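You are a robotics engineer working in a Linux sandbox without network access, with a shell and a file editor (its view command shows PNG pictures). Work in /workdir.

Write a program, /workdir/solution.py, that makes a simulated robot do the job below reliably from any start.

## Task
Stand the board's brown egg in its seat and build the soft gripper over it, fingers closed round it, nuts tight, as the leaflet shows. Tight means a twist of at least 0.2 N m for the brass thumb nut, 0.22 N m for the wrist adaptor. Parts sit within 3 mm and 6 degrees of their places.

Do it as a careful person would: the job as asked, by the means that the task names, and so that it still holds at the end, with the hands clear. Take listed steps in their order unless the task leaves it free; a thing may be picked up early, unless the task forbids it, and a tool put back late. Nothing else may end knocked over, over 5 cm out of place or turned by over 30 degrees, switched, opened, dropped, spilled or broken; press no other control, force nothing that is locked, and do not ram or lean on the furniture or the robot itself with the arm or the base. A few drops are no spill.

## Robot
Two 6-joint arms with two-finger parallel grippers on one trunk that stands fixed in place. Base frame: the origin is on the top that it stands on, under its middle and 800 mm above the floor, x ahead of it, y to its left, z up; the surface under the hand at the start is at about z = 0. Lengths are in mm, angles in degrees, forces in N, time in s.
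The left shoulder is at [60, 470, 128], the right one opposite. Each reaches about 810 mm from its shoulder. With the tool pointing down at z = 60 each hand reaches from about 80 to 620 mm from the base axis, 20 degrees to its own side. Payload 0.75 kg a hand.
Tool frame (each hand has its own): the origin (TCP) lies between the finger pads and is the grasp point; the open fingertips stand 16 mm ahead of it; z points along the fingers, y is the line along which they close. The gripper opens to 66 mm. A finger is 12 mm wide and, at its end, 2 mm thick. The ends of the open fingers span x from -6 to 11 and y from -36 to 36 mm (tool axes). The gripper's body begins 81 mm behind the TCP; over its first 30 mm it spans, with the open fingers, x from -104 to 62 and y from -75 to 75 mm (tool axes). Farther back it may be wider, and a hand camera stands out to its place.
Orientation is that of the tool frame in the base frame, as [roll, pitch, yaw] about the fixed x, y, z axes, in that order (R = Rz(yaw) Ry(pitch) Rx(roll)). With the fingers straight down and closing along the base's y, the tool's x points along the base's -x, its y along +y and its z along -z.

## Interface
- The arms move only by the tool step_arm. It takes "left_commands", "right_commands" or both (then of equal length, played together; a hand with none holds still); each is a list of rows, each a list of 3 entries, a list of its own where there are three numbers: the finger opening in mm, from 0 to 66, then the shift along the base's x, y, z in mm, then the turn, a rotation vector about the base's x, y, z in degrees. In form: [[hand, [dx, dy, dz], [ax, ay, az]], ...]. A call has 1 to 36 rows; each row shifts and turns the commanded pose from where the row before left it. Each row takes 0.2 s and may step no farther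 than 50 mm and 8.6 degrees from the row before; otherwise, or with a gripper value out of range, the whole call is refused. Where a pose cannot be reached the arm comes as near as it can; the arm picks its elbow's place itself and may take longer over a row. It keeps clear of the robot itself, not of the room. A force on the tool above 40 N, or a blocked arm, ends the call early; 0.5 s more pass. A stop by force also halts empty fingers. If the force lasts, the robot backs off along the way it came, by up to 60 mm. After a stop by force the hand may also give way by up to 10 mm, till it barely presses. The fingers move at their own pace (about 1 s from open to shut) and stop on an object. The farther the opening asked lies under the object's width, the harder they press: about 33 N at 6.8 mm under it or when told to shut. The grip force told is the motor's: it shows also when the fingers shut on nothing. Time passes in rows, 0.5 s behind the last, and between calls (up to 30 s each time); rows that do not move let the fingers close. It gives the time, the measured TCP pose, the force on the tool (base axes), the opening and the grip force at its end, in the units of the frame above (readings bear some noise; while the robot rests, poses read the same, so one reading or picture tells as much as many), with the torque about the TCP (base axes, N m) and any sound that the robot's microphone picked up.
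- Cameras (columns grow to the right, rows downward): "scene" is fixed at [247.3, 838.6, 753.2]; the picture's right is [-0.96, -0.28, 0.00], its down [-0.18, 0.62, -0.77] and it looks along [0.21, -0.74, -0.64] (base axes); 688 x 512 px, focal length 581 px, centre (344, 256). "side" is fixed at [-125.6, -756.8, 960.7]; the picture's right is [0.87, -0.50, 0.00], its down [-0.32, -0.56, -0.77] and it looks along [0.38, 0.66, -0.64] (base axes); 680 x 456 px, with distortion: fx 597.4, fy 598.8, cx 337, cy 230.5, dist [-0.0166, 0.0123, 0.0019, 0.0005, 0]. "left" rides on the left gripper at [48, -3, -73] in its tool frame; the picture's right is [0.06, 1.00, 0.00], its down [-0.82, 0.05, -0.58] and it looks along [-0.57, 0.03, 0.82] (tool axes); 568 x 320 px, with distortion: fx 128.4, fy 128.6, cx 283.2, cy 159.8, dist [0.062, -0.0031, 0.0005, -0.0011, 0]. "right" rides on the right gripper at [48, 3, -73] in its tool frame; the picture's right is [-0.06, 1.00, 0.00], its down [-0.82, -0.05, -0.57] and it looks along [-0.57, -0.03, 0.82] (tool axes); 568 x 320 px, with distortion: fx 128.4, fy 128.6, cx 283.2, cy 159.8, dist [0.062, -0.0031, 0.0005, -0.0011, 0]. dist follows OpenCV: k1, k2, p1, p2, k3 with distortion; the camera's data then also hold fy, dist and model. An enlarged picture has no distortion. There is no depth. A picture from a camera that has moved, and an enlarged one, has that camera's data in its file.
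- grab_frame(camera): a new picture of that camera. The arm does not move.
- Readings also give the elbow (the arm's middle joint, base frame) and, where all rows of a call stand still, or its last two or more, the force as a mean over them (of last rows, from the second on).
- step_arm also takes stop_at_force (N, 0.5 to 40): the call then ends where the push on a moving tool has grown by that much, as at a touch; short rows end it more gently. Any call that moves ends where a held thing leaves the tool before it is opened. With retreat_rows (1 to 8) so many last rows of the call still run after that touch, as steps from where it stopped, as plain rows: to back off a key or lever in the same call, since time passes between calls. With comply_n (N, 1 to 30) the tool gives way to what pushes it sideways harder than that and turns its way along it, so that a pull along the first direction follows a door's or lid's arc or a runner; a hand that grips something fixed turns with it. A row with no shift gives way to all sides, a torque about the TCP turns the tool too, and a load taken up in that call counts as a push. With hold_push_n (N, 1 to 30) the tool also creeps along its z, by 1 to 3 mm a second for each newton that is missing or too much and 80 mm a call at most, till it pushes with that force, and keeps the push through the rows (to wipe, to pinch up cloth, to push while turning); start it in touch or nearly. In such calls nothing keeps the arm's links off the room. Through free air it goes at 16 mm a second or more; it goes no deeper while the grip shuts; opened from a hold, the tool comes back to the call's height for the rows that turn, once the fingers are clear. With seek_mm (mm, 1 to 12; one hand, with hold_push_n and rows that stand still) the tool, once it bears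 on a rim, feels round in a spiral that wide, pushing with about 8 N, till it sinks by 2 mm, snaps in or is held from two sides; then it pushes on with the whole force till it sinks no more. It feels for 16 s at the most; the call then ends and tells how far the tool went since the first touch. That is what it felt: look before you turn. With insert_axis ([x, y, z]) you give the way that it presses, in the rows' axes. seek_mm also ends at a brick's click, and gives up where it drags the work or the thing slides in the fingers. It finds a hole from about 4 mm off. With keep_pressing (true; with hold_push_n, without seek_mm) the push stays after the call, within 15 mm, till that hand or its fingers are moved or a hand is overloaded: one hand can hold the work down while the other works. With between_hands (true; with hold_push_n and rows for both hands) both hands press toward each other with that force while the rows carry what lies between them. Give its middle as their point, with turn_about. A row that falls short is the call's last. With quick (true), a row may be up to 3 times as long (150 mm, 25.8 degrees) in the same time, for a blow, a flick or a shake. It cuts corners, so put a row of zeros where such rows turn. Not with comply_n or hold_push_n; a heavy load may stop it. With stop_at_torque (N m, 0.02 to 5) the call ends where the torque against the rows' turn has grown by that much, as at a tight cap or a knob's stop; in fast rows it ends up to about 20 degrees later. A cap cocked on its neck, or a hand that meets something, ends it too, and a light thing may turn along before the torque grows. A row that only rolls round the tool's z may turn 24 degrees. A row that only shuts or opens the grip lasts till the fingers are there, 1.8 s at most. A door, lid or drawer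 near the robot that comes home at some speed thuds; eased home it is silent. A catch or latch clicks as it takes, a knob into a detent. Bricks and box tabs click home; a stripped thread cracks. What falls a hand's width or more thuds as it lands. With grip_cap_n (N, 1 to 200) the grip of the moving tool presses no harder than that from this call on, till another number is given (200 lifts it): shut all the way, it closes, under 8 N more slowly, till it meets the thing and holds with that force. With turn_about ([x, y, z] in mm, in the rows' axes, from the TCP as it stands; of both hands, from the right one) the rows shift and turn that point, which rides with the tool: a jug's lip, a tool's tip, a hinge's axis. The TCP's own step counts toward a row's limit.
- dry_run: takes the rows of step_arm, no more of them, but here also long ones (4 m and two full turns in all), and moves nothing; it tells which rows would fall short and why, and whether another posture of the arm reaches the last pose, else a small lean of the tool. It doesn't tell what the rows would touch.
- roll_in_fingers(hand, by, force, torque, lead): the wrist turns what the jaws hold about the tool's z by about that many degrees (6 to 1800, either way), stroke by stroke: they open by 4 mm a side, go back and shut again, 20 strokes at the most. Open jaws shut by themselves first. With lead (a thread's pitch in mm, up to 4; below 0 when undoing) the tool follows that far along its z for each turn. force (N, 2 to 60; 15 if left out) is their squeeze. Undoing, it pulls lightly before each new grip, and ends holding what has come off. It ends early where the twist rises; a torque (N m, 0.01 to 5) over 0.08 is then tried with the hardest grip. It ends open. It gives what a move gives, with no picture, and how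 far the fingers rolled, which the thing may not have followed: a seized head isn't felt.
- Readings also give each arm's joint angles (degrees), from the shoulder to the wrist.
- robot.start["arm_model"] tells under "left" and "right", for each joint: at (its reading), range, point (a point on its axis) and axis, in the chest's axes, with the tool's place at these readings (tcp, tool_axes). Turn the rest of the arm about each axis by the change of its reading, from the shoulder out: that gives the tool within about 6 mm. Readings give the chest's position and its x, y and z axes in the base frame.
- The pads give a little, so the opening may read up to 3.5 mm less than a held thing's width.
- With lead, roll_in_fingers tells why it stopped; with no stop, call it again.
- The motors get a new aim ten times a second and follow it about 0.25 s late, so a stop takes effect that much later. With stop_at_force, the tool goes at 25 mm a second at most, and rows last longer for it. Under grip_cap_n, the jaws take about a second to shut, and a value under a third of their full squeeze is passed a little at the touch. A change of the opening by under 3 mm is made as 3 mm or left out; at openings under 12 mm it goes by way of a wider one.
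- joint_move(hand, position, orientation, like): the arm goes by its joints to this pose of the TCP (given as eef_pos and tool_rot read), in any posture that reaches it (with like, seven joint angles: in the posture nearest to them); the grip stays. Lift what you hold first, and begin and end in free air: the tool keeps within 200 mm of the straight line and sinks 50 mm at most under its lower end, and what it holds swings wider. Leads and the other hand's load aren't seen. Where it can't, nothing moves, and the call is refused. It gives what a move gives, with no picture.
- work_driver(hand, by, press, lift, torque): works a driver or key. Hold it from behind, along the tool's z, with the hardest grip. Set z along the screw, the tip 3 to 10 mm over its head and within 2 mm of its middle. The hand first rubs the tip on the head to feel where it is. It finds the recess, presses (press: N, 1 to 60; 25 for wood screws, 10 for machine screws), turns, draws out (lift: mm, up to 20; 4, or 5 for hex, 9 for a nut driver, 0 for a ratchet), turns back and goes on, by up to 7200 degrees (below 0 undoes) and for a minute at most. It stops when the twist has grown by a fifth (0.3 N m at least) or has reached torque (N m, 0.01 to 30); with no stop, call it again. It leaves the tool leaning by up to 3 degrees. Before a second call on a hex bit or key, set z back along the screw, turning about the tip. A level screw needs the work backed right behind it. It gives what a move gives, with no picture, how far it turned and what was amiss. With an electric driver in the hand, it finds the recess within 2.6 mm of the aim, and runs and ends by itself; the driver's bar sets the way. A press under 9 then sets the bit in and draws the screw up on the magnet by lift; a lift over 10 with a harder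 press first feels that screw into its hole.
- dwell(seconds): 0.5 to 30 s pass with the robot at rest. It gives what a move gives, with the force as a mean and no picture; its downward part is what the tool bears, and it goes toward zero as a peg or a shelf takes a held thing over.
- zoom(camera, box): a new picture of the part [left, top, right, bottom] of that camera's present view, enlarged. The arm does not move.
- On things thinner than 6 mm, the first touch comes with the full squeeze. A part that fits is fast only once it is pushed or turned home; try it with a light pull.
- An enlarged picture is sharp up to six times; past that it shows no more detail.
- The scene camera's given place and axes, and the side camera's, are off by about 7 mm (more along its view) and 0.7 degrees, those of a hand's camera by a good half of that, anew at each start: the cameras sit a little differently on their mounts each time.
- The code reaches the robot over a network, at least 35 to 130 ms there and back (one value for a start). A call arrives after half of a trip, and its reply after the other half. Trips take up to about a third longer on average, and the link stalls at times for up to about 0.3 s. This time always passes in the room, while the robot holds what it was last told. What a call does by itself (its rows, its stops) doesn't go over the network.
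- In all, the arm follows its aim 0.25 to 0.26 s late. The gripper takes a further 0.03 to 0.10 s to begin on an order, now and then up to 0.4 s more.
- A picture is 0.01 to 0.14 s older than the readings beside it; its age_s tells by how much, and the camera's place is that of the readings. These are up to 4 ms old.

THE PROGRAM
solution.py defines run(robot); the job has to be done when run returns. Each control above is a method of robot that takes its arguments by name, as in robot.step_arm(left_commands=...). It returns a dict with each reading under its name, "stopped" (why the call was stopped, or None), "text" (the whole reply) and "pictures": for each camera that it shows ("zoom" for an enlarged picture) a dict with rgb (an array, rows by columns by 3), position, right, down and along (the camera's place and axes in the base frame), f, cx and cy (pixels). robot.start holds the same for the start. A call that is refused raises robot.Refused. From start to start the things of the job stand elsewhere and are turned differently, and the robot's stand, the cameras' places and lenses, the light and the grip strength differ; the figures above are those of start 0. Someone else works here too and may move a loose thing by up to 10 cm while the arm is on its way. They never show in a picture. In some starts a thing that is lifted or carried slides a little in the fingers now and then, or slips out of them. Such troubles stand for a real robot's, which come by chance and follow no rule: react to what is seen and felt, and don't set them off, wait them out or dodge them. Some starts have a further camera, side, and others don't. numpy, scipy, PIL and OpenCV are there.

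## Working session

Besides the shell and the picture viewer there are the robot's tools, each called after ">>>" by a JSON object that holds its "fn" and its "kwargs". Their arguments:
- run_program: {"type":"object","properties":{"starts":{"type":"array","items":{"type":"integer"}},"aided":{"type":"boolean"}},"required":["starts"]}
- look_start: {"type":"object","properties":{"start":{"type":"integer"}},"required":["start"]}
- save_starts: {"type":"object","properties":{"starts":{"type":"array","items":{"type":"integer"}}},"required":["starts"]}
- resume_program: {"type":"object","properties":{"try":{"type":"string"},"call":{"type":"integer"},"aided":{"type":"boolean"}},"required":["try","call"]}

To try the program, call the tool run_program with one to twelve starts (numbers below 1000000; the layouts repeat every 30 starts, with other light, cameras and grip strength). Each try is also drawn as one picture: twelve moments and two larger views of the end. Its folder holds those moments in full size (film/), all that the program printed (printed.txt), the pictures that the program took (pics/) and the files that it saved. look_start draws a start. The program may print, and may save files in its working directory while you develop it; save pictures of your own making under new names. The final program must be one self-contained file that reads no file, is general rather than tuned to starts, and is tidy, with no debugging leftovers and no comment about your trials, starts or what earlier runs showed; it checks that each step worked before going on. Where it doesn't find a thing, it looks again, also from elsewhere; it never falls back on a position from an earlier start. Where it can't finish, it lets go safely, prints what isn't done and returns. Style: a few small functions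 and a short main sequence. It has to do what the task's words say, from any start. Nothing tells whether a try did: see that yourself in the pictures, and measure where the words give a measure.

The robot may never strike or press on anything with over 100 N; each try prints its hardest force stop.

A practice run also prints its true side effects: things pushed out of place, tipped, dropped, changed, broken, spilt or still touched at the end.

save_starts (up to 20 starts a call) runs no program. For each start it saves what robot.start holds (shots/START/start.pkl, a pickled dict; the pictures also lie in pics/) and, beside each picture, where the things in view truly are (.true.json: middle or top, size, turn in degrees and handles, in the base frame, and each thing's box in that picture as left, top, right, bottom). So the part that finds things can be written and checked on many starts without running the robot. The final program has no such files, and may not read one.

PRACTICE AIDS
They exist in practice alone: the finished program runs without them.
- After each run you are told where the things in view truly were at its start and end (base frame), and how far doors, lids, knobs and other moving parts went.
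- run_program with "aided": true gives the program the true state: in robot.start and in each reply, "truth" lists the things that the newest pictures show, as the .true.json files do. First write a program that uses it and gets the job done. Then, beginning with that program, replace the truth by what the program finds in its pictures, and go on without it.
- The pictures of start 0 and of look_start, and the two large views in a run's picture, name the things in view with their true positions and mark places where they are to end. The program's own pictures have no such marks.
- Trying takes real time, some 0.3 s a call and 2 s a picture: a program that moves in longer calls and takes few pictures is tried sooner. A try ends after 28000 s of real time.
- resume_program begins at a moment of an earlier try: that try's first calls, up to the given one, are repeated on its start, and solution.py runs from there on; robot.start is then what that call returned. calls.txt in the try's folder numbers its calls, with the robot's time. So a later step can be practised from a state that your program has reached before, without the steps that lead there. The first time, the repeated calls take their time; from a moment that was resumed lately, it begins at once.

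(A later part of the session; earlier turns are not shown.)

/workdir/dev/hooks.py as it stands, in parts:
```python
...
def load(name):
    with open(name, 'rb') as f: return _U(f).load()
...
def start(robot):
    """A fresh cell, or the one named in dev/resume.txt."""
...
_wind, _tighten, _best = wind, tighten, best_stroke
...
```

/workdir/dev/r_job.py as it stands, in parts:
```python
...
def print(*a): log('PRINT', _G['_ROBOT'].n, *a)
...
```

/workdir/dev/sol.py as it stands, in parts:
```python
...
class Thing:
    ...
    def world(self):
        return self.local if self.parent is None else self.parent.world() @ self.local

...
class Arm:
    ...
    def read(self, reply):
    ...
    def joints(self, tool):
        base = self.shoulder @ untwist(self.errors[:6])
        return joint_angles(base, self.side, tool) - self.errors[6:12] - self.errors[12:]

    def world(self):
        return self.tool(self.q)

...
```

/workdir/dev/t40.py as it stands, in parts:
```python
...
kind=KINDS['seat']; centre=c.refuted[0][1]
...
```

```bash
cd /workdir/runs; sed -n '/FIT nut 1/,/FIT nut 2/p' 043_start61/log.txt | grep -vE "see [0-9]+ \w+ (stand|board|palm) True" | cut -c1-230 | head -90
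```

```text
FIT nut 1
easiest calls 273-273 t 368 cpu 1.3 nut [-91.2 111.8   8.6] tilt 1 left theta 40 tilt 39 rest None
    identify ['nut'] 48 evidence 9.9 score 0.80 like 0.86 at [-90.6 113.1   6.3] tilt 2
    identify ['nut'] 2 evidence 9.9 score 0.81 like 0.86 at [-90.8 113.2   6. ] tilt 2
   see 279 left nut True score 0.80 seen 171 sur 1 step [ 0.5  0.9  0.3  0.4  0.3 -0. ] doubt [1.6 1.6 1.5 2.5 2.5 0.1]
confirm nut calls 273-279 t 377 cpu 2.7 [-90.3 114.1   6.3] tilt 2
easiest calls 279-279 t 377 cpu 0.2 nut [-90.3 114.1   6.3] tilt 2 left theta 30 tilt 28 rest None
   see 282 left nut True score 0.83 seen 206 sur 9 step [-1.3  0.   2.3 -0.8  1.  -0. ] doubt [0.6 0.5 1.3 0.9 0.9 0.1]
   see 287 left nut True score 0.73 seen 215 sur 2 step [-0.1  0.3 -0.1 -0.2 -0.3 -0. ] doubt [0.3 0.4 0.4 0.6 0.6 0.1]
pick nut calls 279-292 t 394 cpu 1.2 back 50 width 24.6 off [-0.2  0.5 -0.   1.9  0.5 -0.4]
   see 296 left nut True score 0.70 seen 207 sur 1 step [-0.7 -0.6 -0.5 -0.7  0.1  0. ] doubt [1.  1.  1.2 3.2 3.1 0. ]
draw_out calls 292-296 t 397 cpu 0.5 
   see 299 left nut True score 0.83 seen 146 sur 6 step [-0.3 -0.4 -0.4 -2.   1.6  0. ] doubt [0.5 0.6 0.5 0.8 0.8 0. ]
   see 302 left nut True score 0.83 seen 154 sur 1 step [-0.2 -0.3 -0.2 -0.8  0.5  0. ] doubt [0.5 0.6 0.5 0.7 0.7 0. ]
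bring calls 296-304 t 406 cpu 1.2 
    holds 304 False short 17.2 misfit 17.3 mm 0.2 deg
   see 305 left nut True score 0.83 seen 177 sur 0 step [-0.1 -0.1 -0.1 -0.3  0.2  0. ] doubt [0.4 0.5 0.5 0.6 0.6 0. ]
   see 315 left nut True score 0.82 seen 177 sur 0 step [-0.  -0.  -0.  -0.2  0.   0. ] doubt [0.4 0.5 0.5 0.6 0.6 0. ]
    align 304-315 [ 0.1 -0.3  1.  -0.3 -0.2  0.1] doubt [0.4 0.5 0.5 0.6 0.6 0.1]
    enter True 0.4,-0.1,1.1|-9  -0.2,-1.2,1.5|-4  0.2,-0.4,-3.8|-1  0.2,-0.4,-3.9|-1  0.0,-0.7,-7.0|-1
    press 321 2 {} went [-0.6 -0.1 -3.4] err [-0.4 -0.5  6.6 -0.9  0.3  0.3] F [ 6.7 -9.3  4.8] mean [9.01, -10.63, 4.79] w 24.6 t 1.8 
    press 322 2 {} went [-0.1  0.1 -0.1] err [-0.5 -0.4  6.5 -1.2  0.6  0. ] F [ 6.9 -6.5  3.9] mean [7.12, -8.18, 5.78] w 24.4 t 1.8 
   see 324 left nut True score 0.78 seen 185 sur 0 step [-0.1 -0.1  0.  -0.3  0.5 -0. ] doubt [0.4 0.5 0.4 0.6 0.6 0. ]
    holds 324 True short 6.6 misfit 6.7 mm 1.6 deg
insert calls 304-324 t 423 cpu 1.4 
release calls 324-330 t 429 cpu 0.1 
    stroke left worth 2.3 lean 24 angle 52
    stroke right worth 2.7 lean 24 angle 60
   see 334 right nut True score 0.82 seen 209 sur 1 step [ 0.  -0.   0.2 -0.8  0.5 -0. ] doubt [0.3 0.4 1.5 1.  1.  0.1]
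   see 339 right nut True score 0.80 seen 210 sur 1 step [-0.1 -0.   0.  -0.6  0.1  0. ] doubt [0.3 0.3 0.5 0.6 0.6 0.1]
   see 343 right nut True score 0.83 seen 122 sur 3 step [-0.1 -0.1  0.3 -0.6  0.1  0. ] doubt [0.2 0.3 0.4 0.5 0.5 0.1]
    wind 346 t 450 [-0.6,0.3,6.5 F-8,-8,0 T0.13/0.09 w24.3] -> [-4.8,4.0,11.5 F-8,-14,-13 T0.00/0.17 w24.3] tilt 2.5 stand [-0.7  0.6  0.1] h 167.0 
   see 348 right nut True score 0.83 seen 121 sur 6 step [-0.   0.1  1.2  0.3 -0.2  0.1] doubt [0.2 0.3 0.5 0.5 0.5 0.1]
    wind 355 t 462 [0.2,2.7,0.1 F9,11,5 T-0.04/0.03 w24.1] -> [0.7,2.0,-0.4 F-5,-9,0 T0.02/0.11 w24.1] tilt 0.6 stand [-0.3  0.8  0.7] h 167.7 
   see 357 right nut True score 0.84 seen 121 sur 2 step [ 0.1 -0.   0.2 -0.5 -0.2  0. ] doubt [0.2 0.3 0.5 0.5 0.5 0.1]
    wind 364 t 474 [-0.1,-1.0,5.2 F9,10,0 T-0.03/-0.03 w24.1] -> [-1.8,0.7,4.8 F-6,-9,3 T0.10/0.12 w24.1] tilt 1.4 stand [0.1 0.8 0.9] h 167.6 
   see 366 right nut True score 0.84 seen 120 sur 1 step [-0.   0.1 -0.  -0.1 -0.3  0. ] doubt [0.2 0.4 0.5 0.5 0.5 0.1]
    wind 373 t 485 [-0.2,-0.5,5.2 F4,5,0 T0.01/0.01 w24.3] -> [-1.4,0.4,5.4 F-5,-11,0 T-0.01/0.12 w24.3] tilt 0.2 stand [0.3 0.7 0.9] h 167.4 
   see 375 right nut True score 0.85 seen 121 sur 1 step [ 0.1 -0.   0.  -0.3 -0.2 -0. ] doubt [0.2 0.4 0.6 0.5 0.5 0.1]
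    wind 382 t 496 [-0.2,-0.5,5.0 F6,7,0 T-0.05/-0.06 w24.1] -> [-1.6,0.9,4.9 F-7,-10,1 T0.02/0.14 w24.1] tilt 0.6 stand [0.3 0.6 0.8] h 167.2 
   see 384 right nut True score 0.85 seen 118 sur 1 step [-0.1  0.2 -0.1  0.2 -0.2  0. ] doubt [0.2 0.4 0.6 0.5 0.5 0.1]
    wind 391 t 507 [-0.5,-1.6,6.2 F-3,-2,-1 T-0.16/-0.16 w24.1] -> [-3.4,-0.6,7.2 F-8,-12,-5 T-0.02/0.12 w24.3] tilt 0.9 stand [0.4 0.7 0.8] h 166.9 
   see 393 right nut True score 0.84 seen 120 sur 4 step [-0.3  0.2 -0.4  0.1 -0.3  0. ] doubt [0.2 0.4 0.6 0.5 0.5 0.1]
    wind 398 t 516 [0.2,2.9,1.3 F8,9,6 T-0.06/-0.02 w24.3] -> [1.5,1.1,1.4 F-6,-9,-2 T0.04/0.13 w24.3] tilt 0.3 stand [0.6 0.6 0.7] h 166.5 
   see 400 right nut True score 0.84 seen 121 sur 1 step [-0.1  0.  -0.1 -0.2 -0.3 -0. ] doubt [0.2 0.4 0.6 0.5 0.5 0.1]
    wind 407 t 526 [-0.3,-0.9,6.7 F6,4,-0 T0.04/0.08 w24.3] -> [-1.2,0.2,6.3 F-6,-6,0 T0.10/0.17 w24.3] tilt 0.6 stand [0.7 0.6 0.5] h 166.2 
   see 409 right nut True score 0.85 seen 118 sur 1 step [-0.1  0.1 -0.1 -0.2 -0.2  0. ] doubt [0.2 0.4 0.6 0.5 0.5 0.1]
    wind 416 t 536 [0.0,-0.2,5.5 F7,7,0 T0.06/0.09 w24.9] -> [-0.6,0.7,5.5 F-6,-11,1 T-0.04/0.08 w24.9] tilt 1.0 stand [0.7 0.5 0.4] h 166.0 
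   see 418 right nut True score 0.85 seen 120 sur 0 step [-0.1  0.   0.1 -0.2  0.   0. ] doubt [0.2 0.4 0.6 0.5 0.5 0.1]
    wind 425 t 548 [0.0,-2.2,5.0 F3,3,1 T0.06/0.05 w24.9] -> [-2.5,-0.7,5.2 F-6,-10,-2 T-0.09/0.11 w25.1] tilt 0.5 stand [0.7 0.5 0.5] h 165.9 
   see 427 right nut True score 0.85 seen 121 sur 0 step [-0.  -0.  -0.1 -0.2  0.1 -0. ] doubt [0.2 0.4 0.6 0.5 0.5 0.1]
    wind 434 t 560 [-0.2,-0.5,7.2 F6,5,-1 T0.03/0.04 w24.8] -> [-0.7,0.4,6.6 F-7,-9,1 T0.02/0.11 w24.8] tilt 1.0 stand [0.8 0.5 0.5] h 165.6 
   see 436 right nut True score 0.84 seen 120 sur 0 step [-0.   0.1 -0.  -0.  -0.   0. ] doubt [0.2 0.4 0.6 0.5 0.5 0.1]
    wind 443 t 572 [0.5,1.8,7.8 F-8,-9,0 T0.04/0.03 w24.8] -> [-4.0,5.7,14.0 F-5,-7,-10 T0.01/0.16 w24.9] tilt 2.0 stand [0.7 0.6 0.4] h 165.4 
   see 445 right nut True score 0.83 seen 122 sur 3 step [ 0.2 -0.2  0.4  0.4  0.2 -0. ] doubt [0.2 0.4 0.6 0.5 0.5 0.1]
    wind 452 t 584 [0.8,-1.4,3.6 F12,13,5 T-0.06/-0.05 w24.8] -> [-1.4,0.2,3.3 F-6,-10,-0 T-0.00/0.13 w24.8] tilt 0.1 stand [1.9 0.8 0.8] h 165.5 
   see 454 right nut True score 0.84 seen 120 sur 1 step [ 0.2 -0.   0.   0.1  0.1 -0. ] doubt [0.2 0.4 0.6 0.5 0.5 0.1]
    wind 461 t 595 [0.5,-1.5,5.2 F1,-1,-1 T-0.08/-0.08 w24.8] -> [-1.4,0.0,5.1 F-7,-9,-4 T0.01/0.16 w24.8] tilt 0.1 stand [2.4 0.6 1. ] h 165.2 
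   see 463 right nut True score 0.84 seen 120 sur 0 step [ 0.   0.  -0.1  0.2  0.1  0. ] doubt [0.2 0.4 0.6 0.5 0.5 0.1]
    wind 468 t 605 [1.3,1.5,7.3 F4,4,8 T-0.08/-0.05 w24.8] -> [0.2,-0.2,8.2 F-9,-13,-13 T-0.01/0.12 w24.6] tilt 1.6 stand [2.6 0.5 0.9] h 165.0 
   see 470 right nut True score 0.84 seen 126 sur 1 step [ 0.1  0.4 -0.5 -0.3  0.2  0.1] doubt [0.3 0.6 0.7 0.5 0.5 0.2]
    wind 477 t 616 [0.6,-0.1,8.0 F-6,-8,-0 T-0.03/0.01 w24.3] -> [0.9,0.2,8.5 F-8,-12,-8 T-0.00/0.12 w24.3] tilt 1.4 stand [ 3.9 -0.9 -1.2] h 164.6 
   see 479 right nut True score 0.83 seen 121 sur 1 step [-0.1  0.2 -0.3 -0.4  0.1  0. ] doubt [0.2 0.5 0.6 0.5 0.5 0.2]
    wind 486 t 627 [0.6,-2.3,5.9 F2,2,-1 T0.06/0.06 w24.1] -> [-0.6,-1.4,5.9 F-6,-11,-0 T-0.06/0.13 w24.3] tilt 0.2 stand [ 4.1 -0.8 -0.9] h 164.3 
   see 488 right nut True score 0.85 seen 119 sur 1 step [ 0.   0.  -0.   0.5  0.2  0. ] doubt [0.2 0.5 0.6 0.5 0.5 0.2]
    wind 495 t 638 [0.7,-1.5,6.1 F-0,-0,0 T-0.08/-0.08 w24.3] -> [-1.5,-1.4,7.9 F-8,-14,-6 T-0.07/0.14 w24.4] tilt 1.2 stand [ 4.2 -0.7 -1. ] h 164.1 
   see 497 right nut True score 0.84 seen 120 sur 3 step [-0.3  0.  -0.3  0.3 -0.2 -0. ] doubt [0.2 0.5 0.6 0.5 0.5 0.1]
    wind 501 t 647 [0.7,-1.6,6.5 F8,8,0 T-0.03/-0.04 w24.3] -> [0.3,-1.1,6.0 F-7,-10,1 T0.12/0.15 w24.3] tilt 0.8 stand [ 4.3 -0.5 -1. ] h 163.8 
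   see 503 right nut True score 0.85 seen 120 sur 0 step [-0.1 -0.  -0.1  0.  -0.1 -0. ] doubt [0.2 0.4 0.6 0.5 0.5 0.1]
    wind 510 t 659 [1.0,-0.5,-0.1 F11,11,3 T-0.06/-0.01 w24.4] -> [1.2,-0.5,-1.2 F-5,-7,4 T0.06/0.12 w24.4] tilt 0.9 stand [ 4.4 -0.3 -1. ] h 163.5 
   see 512 right nut True score 0.84 seen 119 sur 3 step [-0.1 -0.2 -0.6  0.2 -0.  -0.1] doubt [0.2 0.4 0.6 0.5 0.5 0.1]
    wind 517 t 667 [0.6,-2.1,7.0 F6,7,0 T0.05/0.08 w24.3] -> [-0.1,-1.3,6.7 F-5,-12,0 T-0.06/0.07 w24.3] tilt 0.7 stand [ 4.4 -0.1 -0.9] h 163.0 
   see 519 right nut True score 0.83 seen 120 sur 1 step [-0.1 -0.1 -0.   0.3  0.1 -0. ] doubt [0.2 0.4 0.6 0.5 0.5 0.1]
    wind 526 t 678 [0.8,-0.7,2.6 F10,11,5 T-0.11/-0.06 w24.3] -> [0.7,-0.8,2.5 F-6,-11,-0 T0.07/0.14 w24.3] tilt 0.3 stand [ 4.4  0.1 -0.9] h 162.8 
   see 528 right nut True score 0.84 seen 121 sur 1 step [-0.1 -0.1  0.   0.2  0.1 -0. ] doubt [0.2 0.4 0.6 0.5 0.5 0.1]
    wind 534 t 689 [0.9,-0.9,6.2 F-9,-11,0 T-0.06/-0.05 w24.3] -> [-2.3,2.2,11.0 F-10,-13,-14 T-0.03/0.17 w24.4] tilt 1.7 stand [ 4.3  0.  -1. ] h 162.7 
   see 536 right nut True score 0.81 seen 128 sur 3 step [ 0.2  0.   0.8  0.1 -0.2  0.1] doubt [0.3 0.6 0.7 0.5 0.5 0.2]
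    wind 543 t 702 [7.2,-3.1,7.3 F14,10,2 T-0.02/-0.02 w21.4] -> [23.3,-22.0,5.0 F4,-6,0 T0.12/0.16 w19.3] tilt 1.7 stand [ 3.7 -3.8 -0.8] h 163.1 
   see 545 right palm False score 0.22 seen 175 sur 21 / score 0.25 seen 182 sur 4 / score 0.34 seen 148 sur 8 step [-23.3  18.4   0.8  -1.6  -1.6   5.2] doubt [0.9 0.9 1.  0.2 0.2 0.4]
   see 545 right stand None score 0.22 seen 67 sur 2 / score 0.32 seen 106 sur 10 step [ 5.  -2.3 -0.2  0.  -0.1 -4.1] doubt [1.3 1.2 0.9 0.2 0.2 0.4]
   see 545 right nut False score 0.30 seen 95 sur 6 step [ 1.2 -1.2 -1.1  0.5  0.2 -0.2] doubt [0.9 1.  1.1 0.5 0.5 0.4]
screw nut calls 330-548 SETBACK the fingers missed the nut
PRINT 548 Once more: the fingers missed the nut.
recover calls 548-558 t 718 cpu 2.2 
    identify ['nut'] 2 evidence 10.5 score 0.84 like 0.85 at [ 83.2 -34.7 170.5] tilt 1
   see 564 right nut True score 0.85 seen 171 sur 1 step [1.2 0.9 0.3 0.2 0.  0. ] doubt [1.6 1.6 1.6 2.5 2.5 0.1]
confirm nut calls 558-564 t 726 cpu 1.7 [ 84.4 -34.2 170.7] tilt 1
    holds 564 True short 2.9 misfit 3.0 mm 0.8 deg
    stroke left worth 0.5 lean 40 angle 22
    stroke right worth 4.0 lean 24 angle 90
```

```bash
cd /workdir/runs; for s in 61 63 85; do echo == $s; sed -n '/FIT nut 1/,$p' 043_start$s/log.txt | grep -E "^(FIT|PRINT|screw|    stroke|    tighten|    misfit|    wind)" | sed -E 's/ T-?[0-9.]+\// T/g; s/    wind //; s/tilt [0-9.]+ //; s/ t [0-9]+//' | cut -c1-150 > /tmp/x$s.txt; done; sed -n '/Once more: the fingers missed/,$p' /tmp/x61.txt | head -70
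```

```text
== 61
== 63
== 85
PRINT 548 Once more: the fingers missed the nut.
    stroke left worth 0.5 lean 40 angle 22
    stroke right worth 4.0 lean 24 angle 90
579 [-0.4,1.1,6.3 F5,3,5 T-0.01 w24.4] -> [0.3,0.8,6.4 F-8,-11,-9 T0.12 w24.3] stand [ 15.8 -18.4 -12.7] h 162.7 
588 [0.7,-1.5,5.6 F6,7,0 T-0.07 w24.4] -> [-1.3,-0.2,5.0 F-2,-7,0 T0.18 w24.4] stand [ 17.5 -20.8 -15.5] h 162.3 
594 [0.7,-2.1,5.6 F-9,-6,0 T-0.12 w24.4] -> [-8.4,3.5,12.6 F-8,-13,-12 T0.17 w24.3] stand [ 17.6 -20.8 -15.5] h 162.0 
601 [1.4,-0.4,7.8 F9,9,1 T-0.06 w24.3] -> [0.2,0.3,7.5 F-2,-4,3 T0.14 w24.3] stand [ 23.  -26.  -20.5] h 161.7 
609 [1.4,-1.8,6.6 F-3,-3,-2 T-0.10 w24.1] -> [-0.4,-0.0,6.5 F-10,-13,-4 T0.13 w24.3] stand [ 22.6 -23.3 -20.6] h 161.4 
618 [1.1,-0.5,9.4 F2,1,0 T0.06 w24.3] -> [0.4,0.2,9.6 F-7,-9,0 T0.18 w24.3] stand [ 22.7 -23.2 -20.6] h 161.1 
627 [1.3,-1.7,9.2 F-3,-2,-1 T-0.12 w24.1] -> [-0.6,-0.5,9.4 F-6,-11,-2 T0.11 w24.3] stand [ 22.8 -23.1 -20.6] h 160.7 
634 [1.1,-0.8,8.2 F-2,-2,1 T-0.10 w24.3] -> [-0.9,-0.7,9.2 F-7,-13,-6 T0.13 w24.3] stand [ 22.8 -23.6 -20.7] h 160.2 
640 [1.4,-1.5,5.9 F3,2,0 T-0.05 w24.8] -> [0.3,-1.0,5.8 F5,6,6 T-0.15 w24.4] stand [ 22.7 -23.6 -21. ] h 159.9  (right hand): the torque grew by the a
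    tighten 642 True [0.2,-1.1,6.0 F-6,-8,-2 T0.31 w24.4] [0.0,-1.1,6.1 F-5,-10,-2 T0.39 w24.4]
screw nut calls 564-648 cpu 8.3 
    misfit 0.4 mm 0.6 deg [-0.2 -0.1 -0.4 -0.6  0.2  0. ] doubt [0.1 0.2 0.4 0.4 0.4 0. ] stand [ 25.4 -30.  -21.2] board [360.9   0.2  -0.1]
FIT nut 2
    stroke left worth 11.9 lean 10 angle 120
    stroke right worth 2.3 lean 24 angle 52
721 [-0.7,-0.0,7.8 F2,-4,0 T-0.06 w24.8] -> [-0.5,0.3,7.3 F3,-5,2 T0.13 w24.9] stand [ 26.3 -29.9 -21.3] h 166.3 
722 [-0.5,0.3,7.3 F3,-5,2 T0.13 w24.9] -> [0.1,0.6,7.0 F-8,7,0 T0.18 w24.9] stand [ 26.3 -29.9 -21.3] h 166.3 
731 [0.0,0.5,7.0 F4,-5,0 T0.04 w24.8] -> [-0.2,0.1,6.4 F5,-8,5 T0.12 w24.8] stand [ 26.3 -29.9 -21.3] h 166.3 
732 [-0.2,0.1,6.4 F5,-8,5 T0.12 w24.8] -> [-0.2,-0.1,6.3 F-12,11,0 T0.17 w24.9] stand [ 26.3 -29.9 -21.3] h 166.3 
741 [0.2,-0.6,5.8 F8,-13,5 T-0.02 w24.8] -> [0.2,0.1,5.5 F8,-12,7 T0.13 w24.9] stand [ 26.1 -29.6 -21.3] h 165.9 
742 [0.2,0.1,5.5 F8,-12,7 T0.13 w24.9] -> [0.2,0.5,5.5 F-8,9,-1 T0.17 w24.9] stand [ 26.1 -29.6 -21.3] h 165.9 
751 [-0.5,-0.6,6.7 F6,-9,4 T-0.12 w24.8] -> [-0.4,0.2,6.3 F8,-10,8 T0.16 w24.9] stand [ 26.  -29.5 -21.3] h 165.5 
752 [-0.4,0.2,6.3 F8,-10,8 T0.16 w24.9] -> [0.2,0.8,6.1 F-12,10,-12 T0.14 w24.9] stand [ 26.  -29.5 -21.3] h 165.5 
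761 [-0.8,0.1,5.0 F7,-10,0 T0.01 w24.3] -> [-0.7,0.3,4.5 F3,-5,7 T0.12 w24.3] stand [ 26.2 -29.4 -21.7] h 165.0 
762 [-0.7,0.3,4.5 F3,-5,7 T0.12 w24.3] -> [0.4,1.7,5.0 F-12,11,-8 T0.13 w24.3] stand [ 26.2 -29.4 -21.7] h 165.0 
768 [-0.1,0.2,6.5 F-4,3,-2 T0.08 w24.3] -> [-0.7,0.4,6.1 F12,-13,3 T0.16 w24.3] stand [ 26.6 -29.1 -22.2] h 164.3 
769 [-0.7,0.4,6.1 F12,-13,3 T0.16 w24.3] -> [-0.4,0.4,6.0 F-9,7,-1 T0.14 w24.3] stand [ 26.6 -29.1 -22.2] h 164.3 
775 [-0.2,0.4,6.4 F8,-12,3 T0.01 w24.3] -> [-0.3,0.4,6.1 F6,-10,9 T0.10 w24.3] stand [ 26.6 -28.7 -22.3] h 163.8 
776 [-0.3,0.4,6.1 F6,-10,9 T0.10 w24.3] -> [-0.0,0.1,6.2 F-11,10,-12 T0.17 w24.3] stand [ 26.6 -28.7 -22.3] h 163.8 
screw nut calls 703-784 SETBACK the fingers missed the nut
PRINT 784 Once more: the fingers missed the nut.
    stroke left worth 9.7 lean 10 angle 98
    stroke right worth 0.9 lean 32 angle 30
815 [0.9,0.9,7.4 F5,-7,8 T-0.13 w24.8] -> [1.0,-0.3,7.3 F-9,10,-12 T0.09 w24.9] stand [ 34.3 -22.  -30.6] h 164.0 
816 [1.0,-0.3,7.3 F-9,10,-12 T0.09 w24.9] -> [0.6,-0.6,6.9 F-8,10,6 T0.14 w24.8] stand [ 34.3 -22.  -30.6] h 164.0 
822 [-1.2,-0.5,5.9 F2,-2,-0 T-0.10 w24.8] -> [-1.3,0.7,5.3 F0,-1,1 T0.15 w24.8] stand [ 34.3 -22.  -30.6] h 163.7 
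823 [-1.3,0.7,5.3 F0,-1,1 T0.15 w24.8] -> [-0.5,1.5,5.3 F-10,8,-3 T0.12 w24.8] stand [ 34.3 -22.  -30.6] h 163.7 
829 [-0.9,-0.4,5.9 F4,-6,1 T0.08 w24.4] -> [-1.1,0.8,5.6 F-8,8,-1 T0.15 w24.4] stand [ 34.2 -21.9 -30.5] h 163.5 
830 [-1.1,0.8,5.6 F-8,8,-1 T0.15 w24.4] -> [-0.1,0.6,6.5 F-13,11,-11 T0.12 w24.4] stand [ 34.2 -21.9 -30.5] h 163.5 
836 [-0.6,0.2,6.0 F6,-9,-0 T-0.04 w24.4] -> [-0.5,0.8,5.7 F-7,8,-1 T0.15 w24.4] stand [ 34.2 -21.9 -30.6] h 163.2 
837 [-0.5,0.8,5.7 F-7,8,-1 T0.15 w24.4] -> [0.2,1.3,6.1 F-12,11,-5 T0.14 w24.4] stand [ 34.2 -21.9 -30.6] h 163.2 
844 [-0.9,0.0,6.7 F10,-14,5 T0.07 w24.6] -> [-1.2,0.8,6.3 F-5,5,0 T0.11 w24.4] stand [ 34.3 -22.  -30.6] h 162.8 
845 [-1.2,0.8,6.3 F-5,5,0 T0.11 w24.4] -> [-0.4,1.1,6.6 F-3,3,1 T0.07 w24.6] stand [ 34.3 -22.  -30.6] h 162.8 
854 [0.5,1.0,6.4 F10,-13,5 T0.10 w24.8] -> [0.7,0.6,6.0 F-4,3,0 T0.13 w24.8] stand [ 34.4 -21.9 -30.9] h 162.4 
855 [0.7,0.6,6.0 F-4,3,0 T0.13 w24.8] -> [0.4,0.1,5.9 F-13,12,-3 T0.16 w24.9] stand [ 34.4 -21.9 -30.9] h 162.4 
863 [-0.6,0.1,6.1 F10,-15,6 T-0.06 w24.8] -> [-0.9,1.2,5.8 F-0,-1,2 T0.14 w24.8] stand [ 34.4 -21.8 -30.9] h 162.2 
864 [-0.9,1.2,5.8 F-0,-1,2 T0.14 w24.8] -> [-0.4,1.6,5.8 F-10,10,-0 T0.17 w24.8] stand [ 34.4 -21.8 -30.9] h 162.2 
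872 [-0.5,-0.2,6.6 F0,-1,0 T-0.11 w24.3] -> [-0.9,0.7,6.8 F-7,8,-4 T0.06 w24.4] stand [ 34.3 -21.5 -30.9] h 161.7 
873 [-0.9,0.7,6.8 F-7,8,-4 T0.06 w24.4] -> [-0.4,1.3,6.6 F-13,11,-5 T0.13 w24.4] stand [ 34.3 -21.5 -30.9] h 161.7 
882 [-0.1,0.5,5.9 F11,-16,4 T-0.08 w24.8] -> [-0.4,0.4,5.5 F-3,3,4 T0.15 w24.4] stand [ 34.4 -21.3 -30.8] h 161.4 
883 [-0.4,0.4,5.5 F-3,3,4 T0.15 w24.4] -> [-0.6,0.8,6.3 F-13,11,-12 T0.16 w24.6] stand [ 34.4 -21.3 -30.8] h 161.4 
892 [-0.3,1.8,-0.1 F5,-5,-0 T0.08 w24.6] -> [-0.3,5.0,-0.7 F-1,-0,2 T0.11 w24.4] stand [ 36.9 -20.1 -34. ] h 161.3 
893 [-0.3,5.0,-0.7 F-1,-0,2 T0.11 w24.4] -> [1.5,6.2,-0.5 F-6,9,-1 T0.15 w24.4] stand [ 36.9 -20.1 -34. ] h 161.3 
902 [0.4,1.5,6.7 F10,-12,6 T0.04 w24.8] -> [0.3,1.4,6.4 F-4,2,1 T0.10 w24.8] stand [ 37.4 -19.6 -35. ] h 160.9 
903 [0.3,1.4,6.4 F-4,2,1 T0.10 w24.8] -> [0.0,1.4,6.6 F-11,11,-4 T0.14 w24.8] stand [ 37.4 -19.6 -35. ] h 160.9 
911 [1.0,2.1,5.7 F4,-6,-0 T-0.07 w24.8] -> [1.2,0.8,5.6 F-8,10,0 T0.13 w24.8] stand [ 37.4 -19.3 -35.2] h 160.5 
912 [1.2,0.8,5.6 F-8,10,0 T0.13 w24.8] -> [3.7,3.5,6.5 F-9,7,-10 T0.13 w25.1] stand [ 37.4 -19.3 -35.2] h 160.5 
screw nut calls 800-920 SETBACK the fingers missed the nut
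PRINT 920 Once more: the fingers missed the nut.
    stroke left worth 5.5 lean 17 angle 82
    stroke right worth 0.6 lean 40 angle 30
951 [0.0,0.3,5.7 F-11,12,1 T0.10 w24.8] -> [1.7,3.4,6.4 F-8,10,-2 T-0.17 w24.8] stand [ 58.9  -8.3 -52.1] h 160.5 (left hand): the torque grew by the 
    tighten 954 False [1.7,3.4,6.3 F5,-6,1 T0.13 w24.8] [1.7,3.4,6.3 F11,-13,6 T0.14 w24.8] [1.6,3.5,6.2 F6,-8,3 T0.14 w24.8]
963 [0.8,1.6,4.3 F4,-6,2 T0.04 w24.8] -> [1.4,0.7,3.9 F-8,8,0 T0.14 w24.6] stand [ 59.3  -8.2 -52.9] h 160.8 
970 [-0.1,0.3,6.9 F11,-14,4 T0.17 w24.8] -> [-0.2,1.6,6.8 F-9,7,0 T0.14 w24.8] stand [ 59.5  -8.1 -53.2] h 160.5 
976 [0.5,1.2,6.2 F7,-9,0 T-0.13 w24.4] -> [0.4,1.0,5.9 F-7,6,2 T0.16 w24.4] stand [ 59.7  -8.  -53.3] h 160.1 
984 [-0.4,0.6,7.5 F11,-14,4 T0.01 w24.4] -> [0.0,1.2,7.2 F-9,6,-0 T0.18 w24.4] stand [ 59.7  -7.8 -53.3] h 159.9 
```

```bash
head -75 /tmp/x63.txt
```

```text
FIT nut 1
    stroke left worth 5.0 lean 24 angle 112
    stroke right worth 4.7 lean 24 angle 105
398 [0.3,-0.2,6.8 F-7,14,-0 T0.04 w24.8] -> [5.6,-0.3,25.8 F7,-12,4 T0.07 w24.8] stand [-0.9  1.   0.5] h 167.5 
399 [5.6,-0.3,25.8 F7,-12,4 T0.07 w24.8] -> [-7.0,-2.0,22.8 F-4,4,-1 T0.11 w24.8] stand [-0.9  1.   0.5] h 167.5 
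screw nut calls 379-407 SETBACK the fingers missed the nut
PRINT 407 Once more: the fingers missed the nut.
PRINT 423 Once more: no hand gets at the nut.
    stroke left worth 5.0 lean 24 angle 112
    stroke right worth 4.7 lean 24 angle 105
518 [0.3,0.2,7.4 F-6,14,-0 T0.06 w24.4] -> [0.1,-1.2,23.7 F2,-3,-1 T0.05 w24.4] stand [-0.8  2.5  1.4] h 167.2 
519 [0.1,-1.2,23.7 F2,-3,-1 T0.05 w24.4] -> [-0.5,-0.0,17.6 F-9,10,-6 T0.12 w24.4] stand [-0.8  2.5  1.4] h 167.2 
528 [-0.8,0.0,6.4 F7,-14,5 T-0.02 w24.8] -> [-0.2,1.2,6.4 F3,-5,3 T0.10 w24.6] stand [-0.7  2.4  1.4] h 167.2 
529 [-0.2,1.2,6.4 F3,-5,3 T0.10 w24.6] -> [1.1,1.3,6.2 F-9,11,0 T0.10 w24.6] stand [-0.7  2.4  1.4] h 167.2 
537 [-0.6,0.2,6.7 F4,-7,0 T0.07 w24.8] -> [0.2,1.5,6.7 F-4,2,-0 T0.07 w24.8] stand [-0.6  2.5  1.4] h 167.0 
538 [0.2,1.5,6.7 F-4,2,-0 T0.07 w24.8] -> [1.2,1.2,6.6 F-11,11,-1 T0.12 w24.8] stand [-0.6  2.5  1.4] h 167.0 
546 [-0.1,0.1,6.8 F5,-11,0 T-0.11 w24.6] -> [1.3,0.9,6.5 F2,-4,9 T0.12 w24.6] stand [-0.6  2.7  1.7] h 166.7 
547 [1.3,0.9,6.5 F2,-4,9 T0.12 w24.6] -> [1.3,2.1,7.7 F-13,12,-9 T0.16 w24.6] stand [-0.6  2.7  1.7] h 166.7 
554 [-0.6,0.8,6.6 F4,-10,-0 T0.08 w24.4] -> [0.0,1.3,6.3 F2,-5,8 T0.07 w24.4] stand [-0.1  2.5  2.1] h 166.0 
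555 [0.0,1.3,6.3 F2,-5,8 T0.07 w24.4] -> [0.4,1.4,7.0 F-11,12,-7 T0.12 w24.4] stand [-0.1  2.5  2.1] h 166.0 
563 [0.5,0.6,6.4 F8,-16,4 T0.00 w24.8] -> [0.3,0.6,6.4 F1,-3,4 T0.07 w24.8] stand [0.1 2.6 2.3] h 165.7 
564 [0.3,0.6,6.4 F1,-3,4 T0.07 w24.8] -> [0.3,0.3,6.4 F-9,11,-0 T0.08 w24.8] stand [0.1 2.6 2.3] h 165.7 
570 [0.4,0.8,6.0 F8,-17,4 T-0.02 w24.8] -> [0.8,1.2,5.7 F-2,4,2 T0.10 w24.8] stand [0.2 2.8 2.4] h 165.2 
571 [0.8,1.2,5.7 F-2,4,2 T0.10 w24.8] -> [1.0,1.5,5.8 F-11,10,-2 T0.05 w25.0] stand [0.2 2.8 2.4] h 165.2 
580 [0.0,1.3,7.6 F3,-6,2 T-0.06 w24.6] -> [1.1,1.7,7.5 F3,-5,7 T0.08 w24.6] stand [0.4 3.2 2.7] h 164.9 
581 [1.1,1.7,7.5 F3,-5,7 T0.08 w24.6] -> [1.7,1.9,7.6 F-11,13,-8 T0.16 w24.6] stand [0.4 3.2 2.7] h 164.9 
590 [-2.0,0.5,5.7 F1,-2,-0 T0.03 w24.4] -> [-0.8,2.4,6.1 F3,-5,-0 T0.13 w24.4] stand [0.8 3.2 3.2] h 164.3 
591 [-0.8,2.4,6.1 F3,-5,-0 T0.13 w24.4] -> [1.4,2.6,5.6 F-8,8,-0 T0.13 w24.4] stand [0.8 3.2 3.2] h 164.3 
597 [-0.2,0.8,7.2 F-0,3,-1 T-0.09 w24.8] -> [-0.0,1.5,7.2 F7,-13,1 T0.09 w25.0] stand [1.1 3.1 3.3] h 163.8 
598 [-0.0,1.5,7.2 F7,-13,1 T0.09 w25.0] -> [0.7,1.5,7.0 F-8,11,1 T0.11 w24.8] stand [1.1 3.1 3.3] h 163.8 
607 [0.5,1.2,5.8 F8,-13,4 T-0.02 w24.6] -> [0.7,1.2,6.0 F4,-8,6 T0.09 w24.6] stand [1.4 3.1 3.4] h 163.4 
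608 [0.7,1.2,6.0 F4,-8,6 T0.09 w24.6] -> [0.9,1.5,6.1 F-11,11,-4 T0.12 w24.6] stand [1.4 3.1 3.4] h 163.4 
615 [-0.2,2.6,7.2 F1,-1,0 T-0.01 w24.4] -> [1.2,3.9,7.2 F2,-6,2 T0.08 w24.4] stand [1.5 3.2 3.7] h 163.1 
616 [1.2,3.9,7.2 F2,-6,2 T0.08 w24.4] -> [3.6,2.4,7.2 F-11,15,-0 T0.14 w24.4] stand [1.5 3.2 3.7] h 163.1 
624 [-0.3,0.4,7.0 F9,-17,3 T0.00 w24.4] -> [0.6,1.9,6.7 F6,-8,9 T0.06 w24.4] stand [2.2 3.5 3.9] h 162.5 
625 [0.6,1.9,6.7 F6,-8,9 T0.06 w24.4] -> [1.8,2.1,7.0 F-10,10,-4 T0.11 w24.4] stand [2.2 3.5 3.9] h 162.5 
632 [-0.4,1.0,6.2 F6,-16,5 T0.11 w24.8] -> [0.4,1.7,6.2 F6,-8,4 T0.11 w24.8] stand [2.6 3.6 4.1] h 162.1 
633 [0.4,1.7,6.2 F6,-8,4 T0.11 w24.8] -> [1.7,1.8,6.2 F-9,8,-0 T0.07 w24.8] stand [2.6 3.6 4.1] h 162.1 
640 [1.5,0.7,5.9 F5,-11,2 T0.08 w24.8] -> [1.3,0.1,5.9 F5,-8,5 T0.09 w24.8] stand [2.9 3.9 4.2] h 161.8 
641 [1.3,0.1,5.9 F5,-8,5 T0.09 w24.8] -> [0.8,0.2,6.0 F-9,10,-1 T0.13 w24.8] stand [2.9 3.9 4.2] h 161.8 
648 [0.2,0.4,6.7 F5,-7,-0 T-0.03 w24.4] -> [0.9,1.0,6.6 F3,-9,7 T0.10 w24.4] stand [3.1 4.1 4.3] h 161.4 
649 [0.9,1.0,6.6 F3,-9,7 T0.10 w24.4] -> [1.3,1.2,6.6 F-8,11,-4 T0.14 w24.4] stand [3.1 4.1 4.3] h 161.4 
658 [-0.1,0.5,7.0 F8,-16,5 T0.03 w24.8] -> [0.4,1.3,7.2 F7,-10,6 T0.10 w24.8] stand [3.2 4.3 4.5] h 161.1 
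659 [0.4,1.3,7.2 F7,-10,6 T0.10 w24.8] -> [1.2,2.3,7.2 F-7,7,0 T0.13 w24.8] stand [3.2 4.3 4.5] h 161.1 
666 [-0.1,0.9,6.7 F-3,7,-3 T-0.05 w24.4] -> [0.6,2.2,6.5 F4,-11,-1 T0.07 w24.4] stand [3.2 4.5 4.8] h 160.7 
667 [0.6,2.2,6.5 F4,-11,-1 T0.07 w24.4] -> [1.9,1.8,6.2 F-6,10,1 T0.12 w24.4] stand [3.2 4.5 4.8] h 160.7 
676 [-0.2,0.8,5.8 F2,-2,-0 T-0.11 w24.6] -> [1.2,2.9,5.4 F5,-9,4 T0.09 w24.6] stand [2.8 4.6 5. ] h 161.4 
677 [1.2,2.9,5.4 F5,-9,4 T0.09 w24.6] -> [3.4,2.9,5.2 F-7,11,-1 T0.16 w24.4] stand [2.8 4.6 5. ] h 161.4 
683 [0.1,0.7,6.1 F7,-13,2 T0.02 w24.4] -> [1.4,2.0,5.8 F3,-6,8 T0.15 w24.4] stand [2.6 4.7 5. ] h 161.2 
684 [1.4,2.0,5.8 F3,-6,8 T0.15 w24.4] -> [3.1,3.4,6.2 F-9,10,-6 T0.09 w24.4] stand [2.6 4.7 5. ] h 161.2 
691 [-0.8,1.1,7.5 F8,-16,4 T0.11 w24.8] -> [0.8,3.4,7.3 F4,-6,7 T0.17 w24.6] stand [2.6 4.9 5.4] h 160.8 
692 [0.8,3.4,7.3 F4,-6,7 T0.17 w24.6] -> [3.5,5.1,8.3 F7,-6,7 T-0.27 w24.4] stand [2.6 4.9 5.4] h 160.8 (left hand): the torque grew by the amount ask
    tighten 693 True [3.5,5.4,8.4 F-9,8,-4 T0.41 w24.4]
screw nut calls 503-699 cpu 9.2 
    misfit 1.0 mm 1.5 deg [ 0.3  0.9 -0.1 -0.2  1.5 -0. ] doubt [0.1 0.2 0.2 0.4 0.4 0. ] stand [5.5 6.4 5.3] board [306.6  -0.9   0.3]
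FIT nut 2
    stroke left worth 40.0 lean 0 angle 300
    stroke right worth 4.3 lean 24 angle 98
770 [0.5,-2.2,6.5 F5,-11,3 T0.05 w24.4] -> [-1.5,-0.7,6.2 F-4,9,-0 T0.06 w24.4] stand [4.6 7.2 5.3] h 166.7 
771 [-1.5,-0.7,6.2 F-4,9,-0 T0.06 w24.4] -> [-0.6,3.1,6.5 F-3,7,-14 T0.11 w24.4] stand [4.6 7.2 5.3] h 166.7 
772 [-0.6,3.1,6.5 F-3,7,-14 T0.11 w24.4] -> [2.7,3.6,4.8 F3,-6,16 T0.14 w24.6] stand [4.6 7.2 5.3] h 166.7 
773 [2.7,3.6,4.8 F3,-6,16 T0.14 w24.6] -> [6.0,0.9,9.9 F-6,10,-18 T0.13 w25.0] stand [4.6 7.2 5.3] h 166.7 
screw nut calls 755-781 SETBACK the fingers missed the nut
PRINT 781 Once more: the fingers missed the nut.
PRINT 797 Once more: the nut is not where it was seen.
PRINT 801 Once more: no hand gets at the nut.
FIT nut 3
PRINT 805 Once more: no hand gets at the nut.
PRINT 809 Once more: no hand gets at the nut.
PRINT 813 Once more: no hand gets at the nut.
```

```bash
cd /workdir/runs/043_start63; ls | head -40; sed -n '392,400p' calls.txt | cut -c1-420; grep -n "send" log.txt | head; sed -n '/^release calls 37/,/PRINT 407/p' log.txt | cut -c1-200
```

```text
calls.txt
cf_161.pkl
cf_201.pkl
cf_255.pkl
cf_323.pkl
cf_423.pkl
cf_43.pkl
cf_433.pkl
cf_707.pkl
cf_797.pkl
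cf_94.pkl
ck_155.pkl
ck_249.pkl
ck_317.pkl
ck_37.pkl
ck_407.pkl
ck_423.pkl
ck_60.pkl
ck_701.pkl
ck_781.pkl
ck_797.pkl
ck_801.pkl
ck_805.pkl
ck_809.pkl
ck_813.pkl
ck_817.pkl
film
film.png
log.txt
o
pics
printed.txt
solution.py
392 452.2 s step_arm
393 453.0 s step_arm
394 453.7 s step_arm
395 454.5 s step_arm
396 455.2 s step_arm
397 456.2 s step_arm
398 459.5 s step_arm
399 461.5 s step_arm
400 464.3 s step_arm
release calls 373-379 t 442 cpu 0.1 
    stroke left worth 5.0 lean 24 angle 112
    stroke right worth 4.7 lean 24 angle 105
   see 381 left board True score 0.81 seen 208 sur 2 step [ 0.8 -0.3  0.  -0.  -0.1  0.3] doubt [1.3 1.3 0.9 0.2 0.1 0.2]
   see 381 left palm True score 0.77 seen 253 sur 1 step [-0.4  0.9  0.2 -0.   0.  -0.2] doubt [1.1 1.2 0.5 0.1 0.1 0.8]
   see 381 left stand True score 0.79 seen 45 sur 0 step [ 0.1  0.1 -0.1  0.  -0.   0. ] doubt [0.3 0.4 0.4 0.1 0.1 0.2]
   see 382 left nut True score 0.81 seen 210 sur 1 step [ 0.1  0.1 -0.   0.7  0.2  0. ] doubt [0.3 0.4 1.5 1.  1.  0.2]
   see 386 left board True score 0.84 seen 165 sur 0 step [-0.2 -0.1  0.1 -0.   0.   0. ] doubt [1.  1.  0.8 0.2 0.1 0.2]
   see 386 left palm True score 0.77 seen 306 sur 2 step [ 0.1 -0.5  0.1 -0.1  0.   0.1] doubt [0.3 0.4 0.5 0.1 0.1 0.2]
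   see 386 left stand True score 0.80 seen 50 sur 1 step [ 0.1  0.1 -0.1  0.  -0.   0. ] doubt [0.3 0.3 0.3 0.1 0.1 0.1]
   see 387 left nut True score 0.77 seen 206 sur 4 step [ 0.1  0.1 -0.1  1.1 -0.6  0. ] doubt [0.3 0.3 0.5 0.6 0.6 0.1]
   see 391 left palm True score 0.82 seen 134 sur 1 step [ 0.4 -0.4  0.2 -0.1 -0.1 -0. ] doubt [0.7 0.7 0.8 0.2 0.2 0.2]
   see 391 left nut True score 0.84 seen 122 sur 0 step [-0.  -0.   0.1 -0.1  0.1 -0. ] doubt [0.3 0.3 0.5 0.5 0.5 0.2]
    wind 398 t 460 [0.3,-0.2,6.8 F-7,14,-0 T0.08/0.04 w24.8] -> [5.6,-0.3,25.8 F7,-12,4 T0.05/0.07 w24.8] tilt 3.3 stand [-0.9  1.   0.5] h 167.5 
    wind 399 t 462 [5.6,-0.3,25.8 F7,-12,4 T0.05/0.07 w24.8] -> [-7.0,-2.0,22.8 F-4,4,-1 T0.11/0.11 w24.8] tilt 3.8 stand [-0.9  1.   0.5] h 167.5 
   see 401 left palm True score 0.86 seen 134 sur 3 step [ 0.4 -1.   0.1 -0.2 -0.  -0.2] doubt [0.8 0.7 0.8 0.2 0.2 0.3]
   see 401 left nut False score 0.19 seen 120 sur 5 step [ 0.1 -0.2 -1.1  0.1 -0.3 -0.1] doubt [0.3 0.3 0.6 0.5 0.5 0.2]
screw nut calls 379-407 SETBACK the fingers missed the nut
PRINT 407 Once more: the fingers missed the nut.
```

```bash
cd /workdir/dev; cat > t51.py <<'E'
from sol import *
exec(open('hooks.py').read())
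for f,arm_i in (('043_start63/ck_407',0),('043_start61/ck_548',1),('043_start63/ck_781',0)):
    c,_=load('../runs/%s.pkl'%f); CELL=c
    p=[p for p in c.parts if p.kind.name=='nut' and p.parent is c.stand and not p.placed][0]
    arm=c.arms[arm_i]; w,grips=_best(c,arm,p)
    q=arm.joints(p.world()@grips); print(f,arm.errors); print(q[::2])
E
OMP_NUM_THREADS=1 python3 t51.py; python3 - <<'E'
import pickle
s=pickle.load(open('/workdir/shots/3/start.pkl','rb')); print(s['arm_model']['left'])
E
```

```text
043_start63/ck_407 [ 1.   2.8  0.5 -0.2  0.3  0.  -1.2 -0.3 -0.1  4.1  0.9 -1.1 -0.  -0.   0.  -0.   0.1 -0. ]
[[ 64.8  36.5  42.3 -24.6  87.3  55.8]
 [ 63.2  31.3  51.2 -20.2  78.8  41.3]
 [ 61.   28.2  56.4 -14.2  73.2  24.7]
 [ 58.5  26.8  58.5  -7.1  70.5   6.7]
 [ 56.   27.2  57.9   0.3  71.2 -11.7]
 [ 53.6  29.2  54.5   7.1  75.2 -29.2]
 [ 51.6  33.2  47.8  12.4  82.1 -45.1]
 [ 50.2  39.6  36.5  16.4  92.  -58.7]]
043_start61/ck_548 [ 0.1  3.2  1.8 -0.2 -0.3  0.   0.7  0.4  0.  -2.4 -0.2  0.3  0.   0.  -0.   0.  -0.   0. ]
[[ 45.   38.8  37.9  16.2  84.1 -35.3]
 [ 47.1  35.1  44.4  10.   78.1 -19.2]
 [ 49.5  33.9  46.6   2.9  75.9  -1.8]
 [ 51.9  34.8  45.1  -4.2  77.4  15.8]
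 [ 54.1  38.   39.4 -10.6  82.8  32.2]]
043_start63/ck_781 [ 0.4  2.8  0.5 -0.2  0.3  0.  -1.2 -0.3 -0.1  4.1  1.  -1.1  0.  -0.   0.  -0.   0.  -0. ]
[[  64.2   19.3   67.6   -4.9   91.2  159.3]
 [  64.2   19.3   67.5   -4.9   91.2  144.3]
 [  64.1   19.4   67.4   -4.9   91.3  129.2]
 [  64.1   19.5   67.2   -4.9   91.3  114.2]
 [  64.1   19.6   67.    -4.9   91.4   99.2]
 [  64.1   19.8   66.8   -4.9   91.4   84.1]
 [  64.1   19.9   66.6   -4.9   91.5   69.2]
 [  64.1   20.    66.5   -4.9   91.6   54.2]
 [  64.2   20.1   66.3   -4.9   91.6   39.2]
 [  64.2   20.2   66.2   -4.9   91.7   24.3]
 [  64.3   20.2   66.2   -4.9   91.7    9.4]
 [  64.4   20.2   66.2   -4.9   91.7   -5.6]
 [  64.4   20.2   66.2   -4.9   91.7  -20.5]
 [  64.5   20.1   66.3   -4.9   91.6  -35.4]
 [  64.5   20.    66.5   -4.9   91.6  -50.4]
 [  64.6   19.9   66.6   -4.9   91.5  -65.3]
 [  64.6   19.8   66.8   -4.9   91.5  -80.3]
 [  64.6   19.7   67.    -4.9   91.4  -95.3]
 [  64.6   19.5   67.2   -4.9   91.3 -110.3]
 [  64.5   19.4   67.4   -4.9   91.3 -125.4]
 [  64.5   19.3   67.5   -4.9   91.2 -140.4]]
{'at': [60.1, 15.29, 0.0, 57.32, 0.09, 108.63, 59.8], 'range': [[-175.0, 175.0], [-104.0, 70.0], [0.0, 0.0], [2.0, 178.0], [-175.0, 175.0], [-105.0, 126.0], [-175.0, 175.0]], 'point': [[60.0, 470.0, -48.0], [60.0, 470.0, 0.0], [60.0, 470.0, 0.0], [128.1, 351.6, 273.7], [223.2, 186.2, 333.5], [270.8, 103.5, 363.4], [269.5, 105.3, 258.7]], 'axis': [[0.0, 0.0, -1.0], [0.8669, 0.4985, 0.0], [0.0, 0.0, 0.0], [0.8669, 0.4985, 0.0], [-0.4757, 0.8272, -0.299], [0.8671, 0.4981, -0.0014], [0.012, -0.0179, 0.9998]], 'slides': [False, False, False, False, False, False, False], 'tcp': [268.5, 107.0, 163.7], 'tool_axes': [[-0.9999, 0.0048, 0.0112], [0.005, 0.9998, 0.0179], [-0.0112, 0.0179, -0.9998]]}
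```

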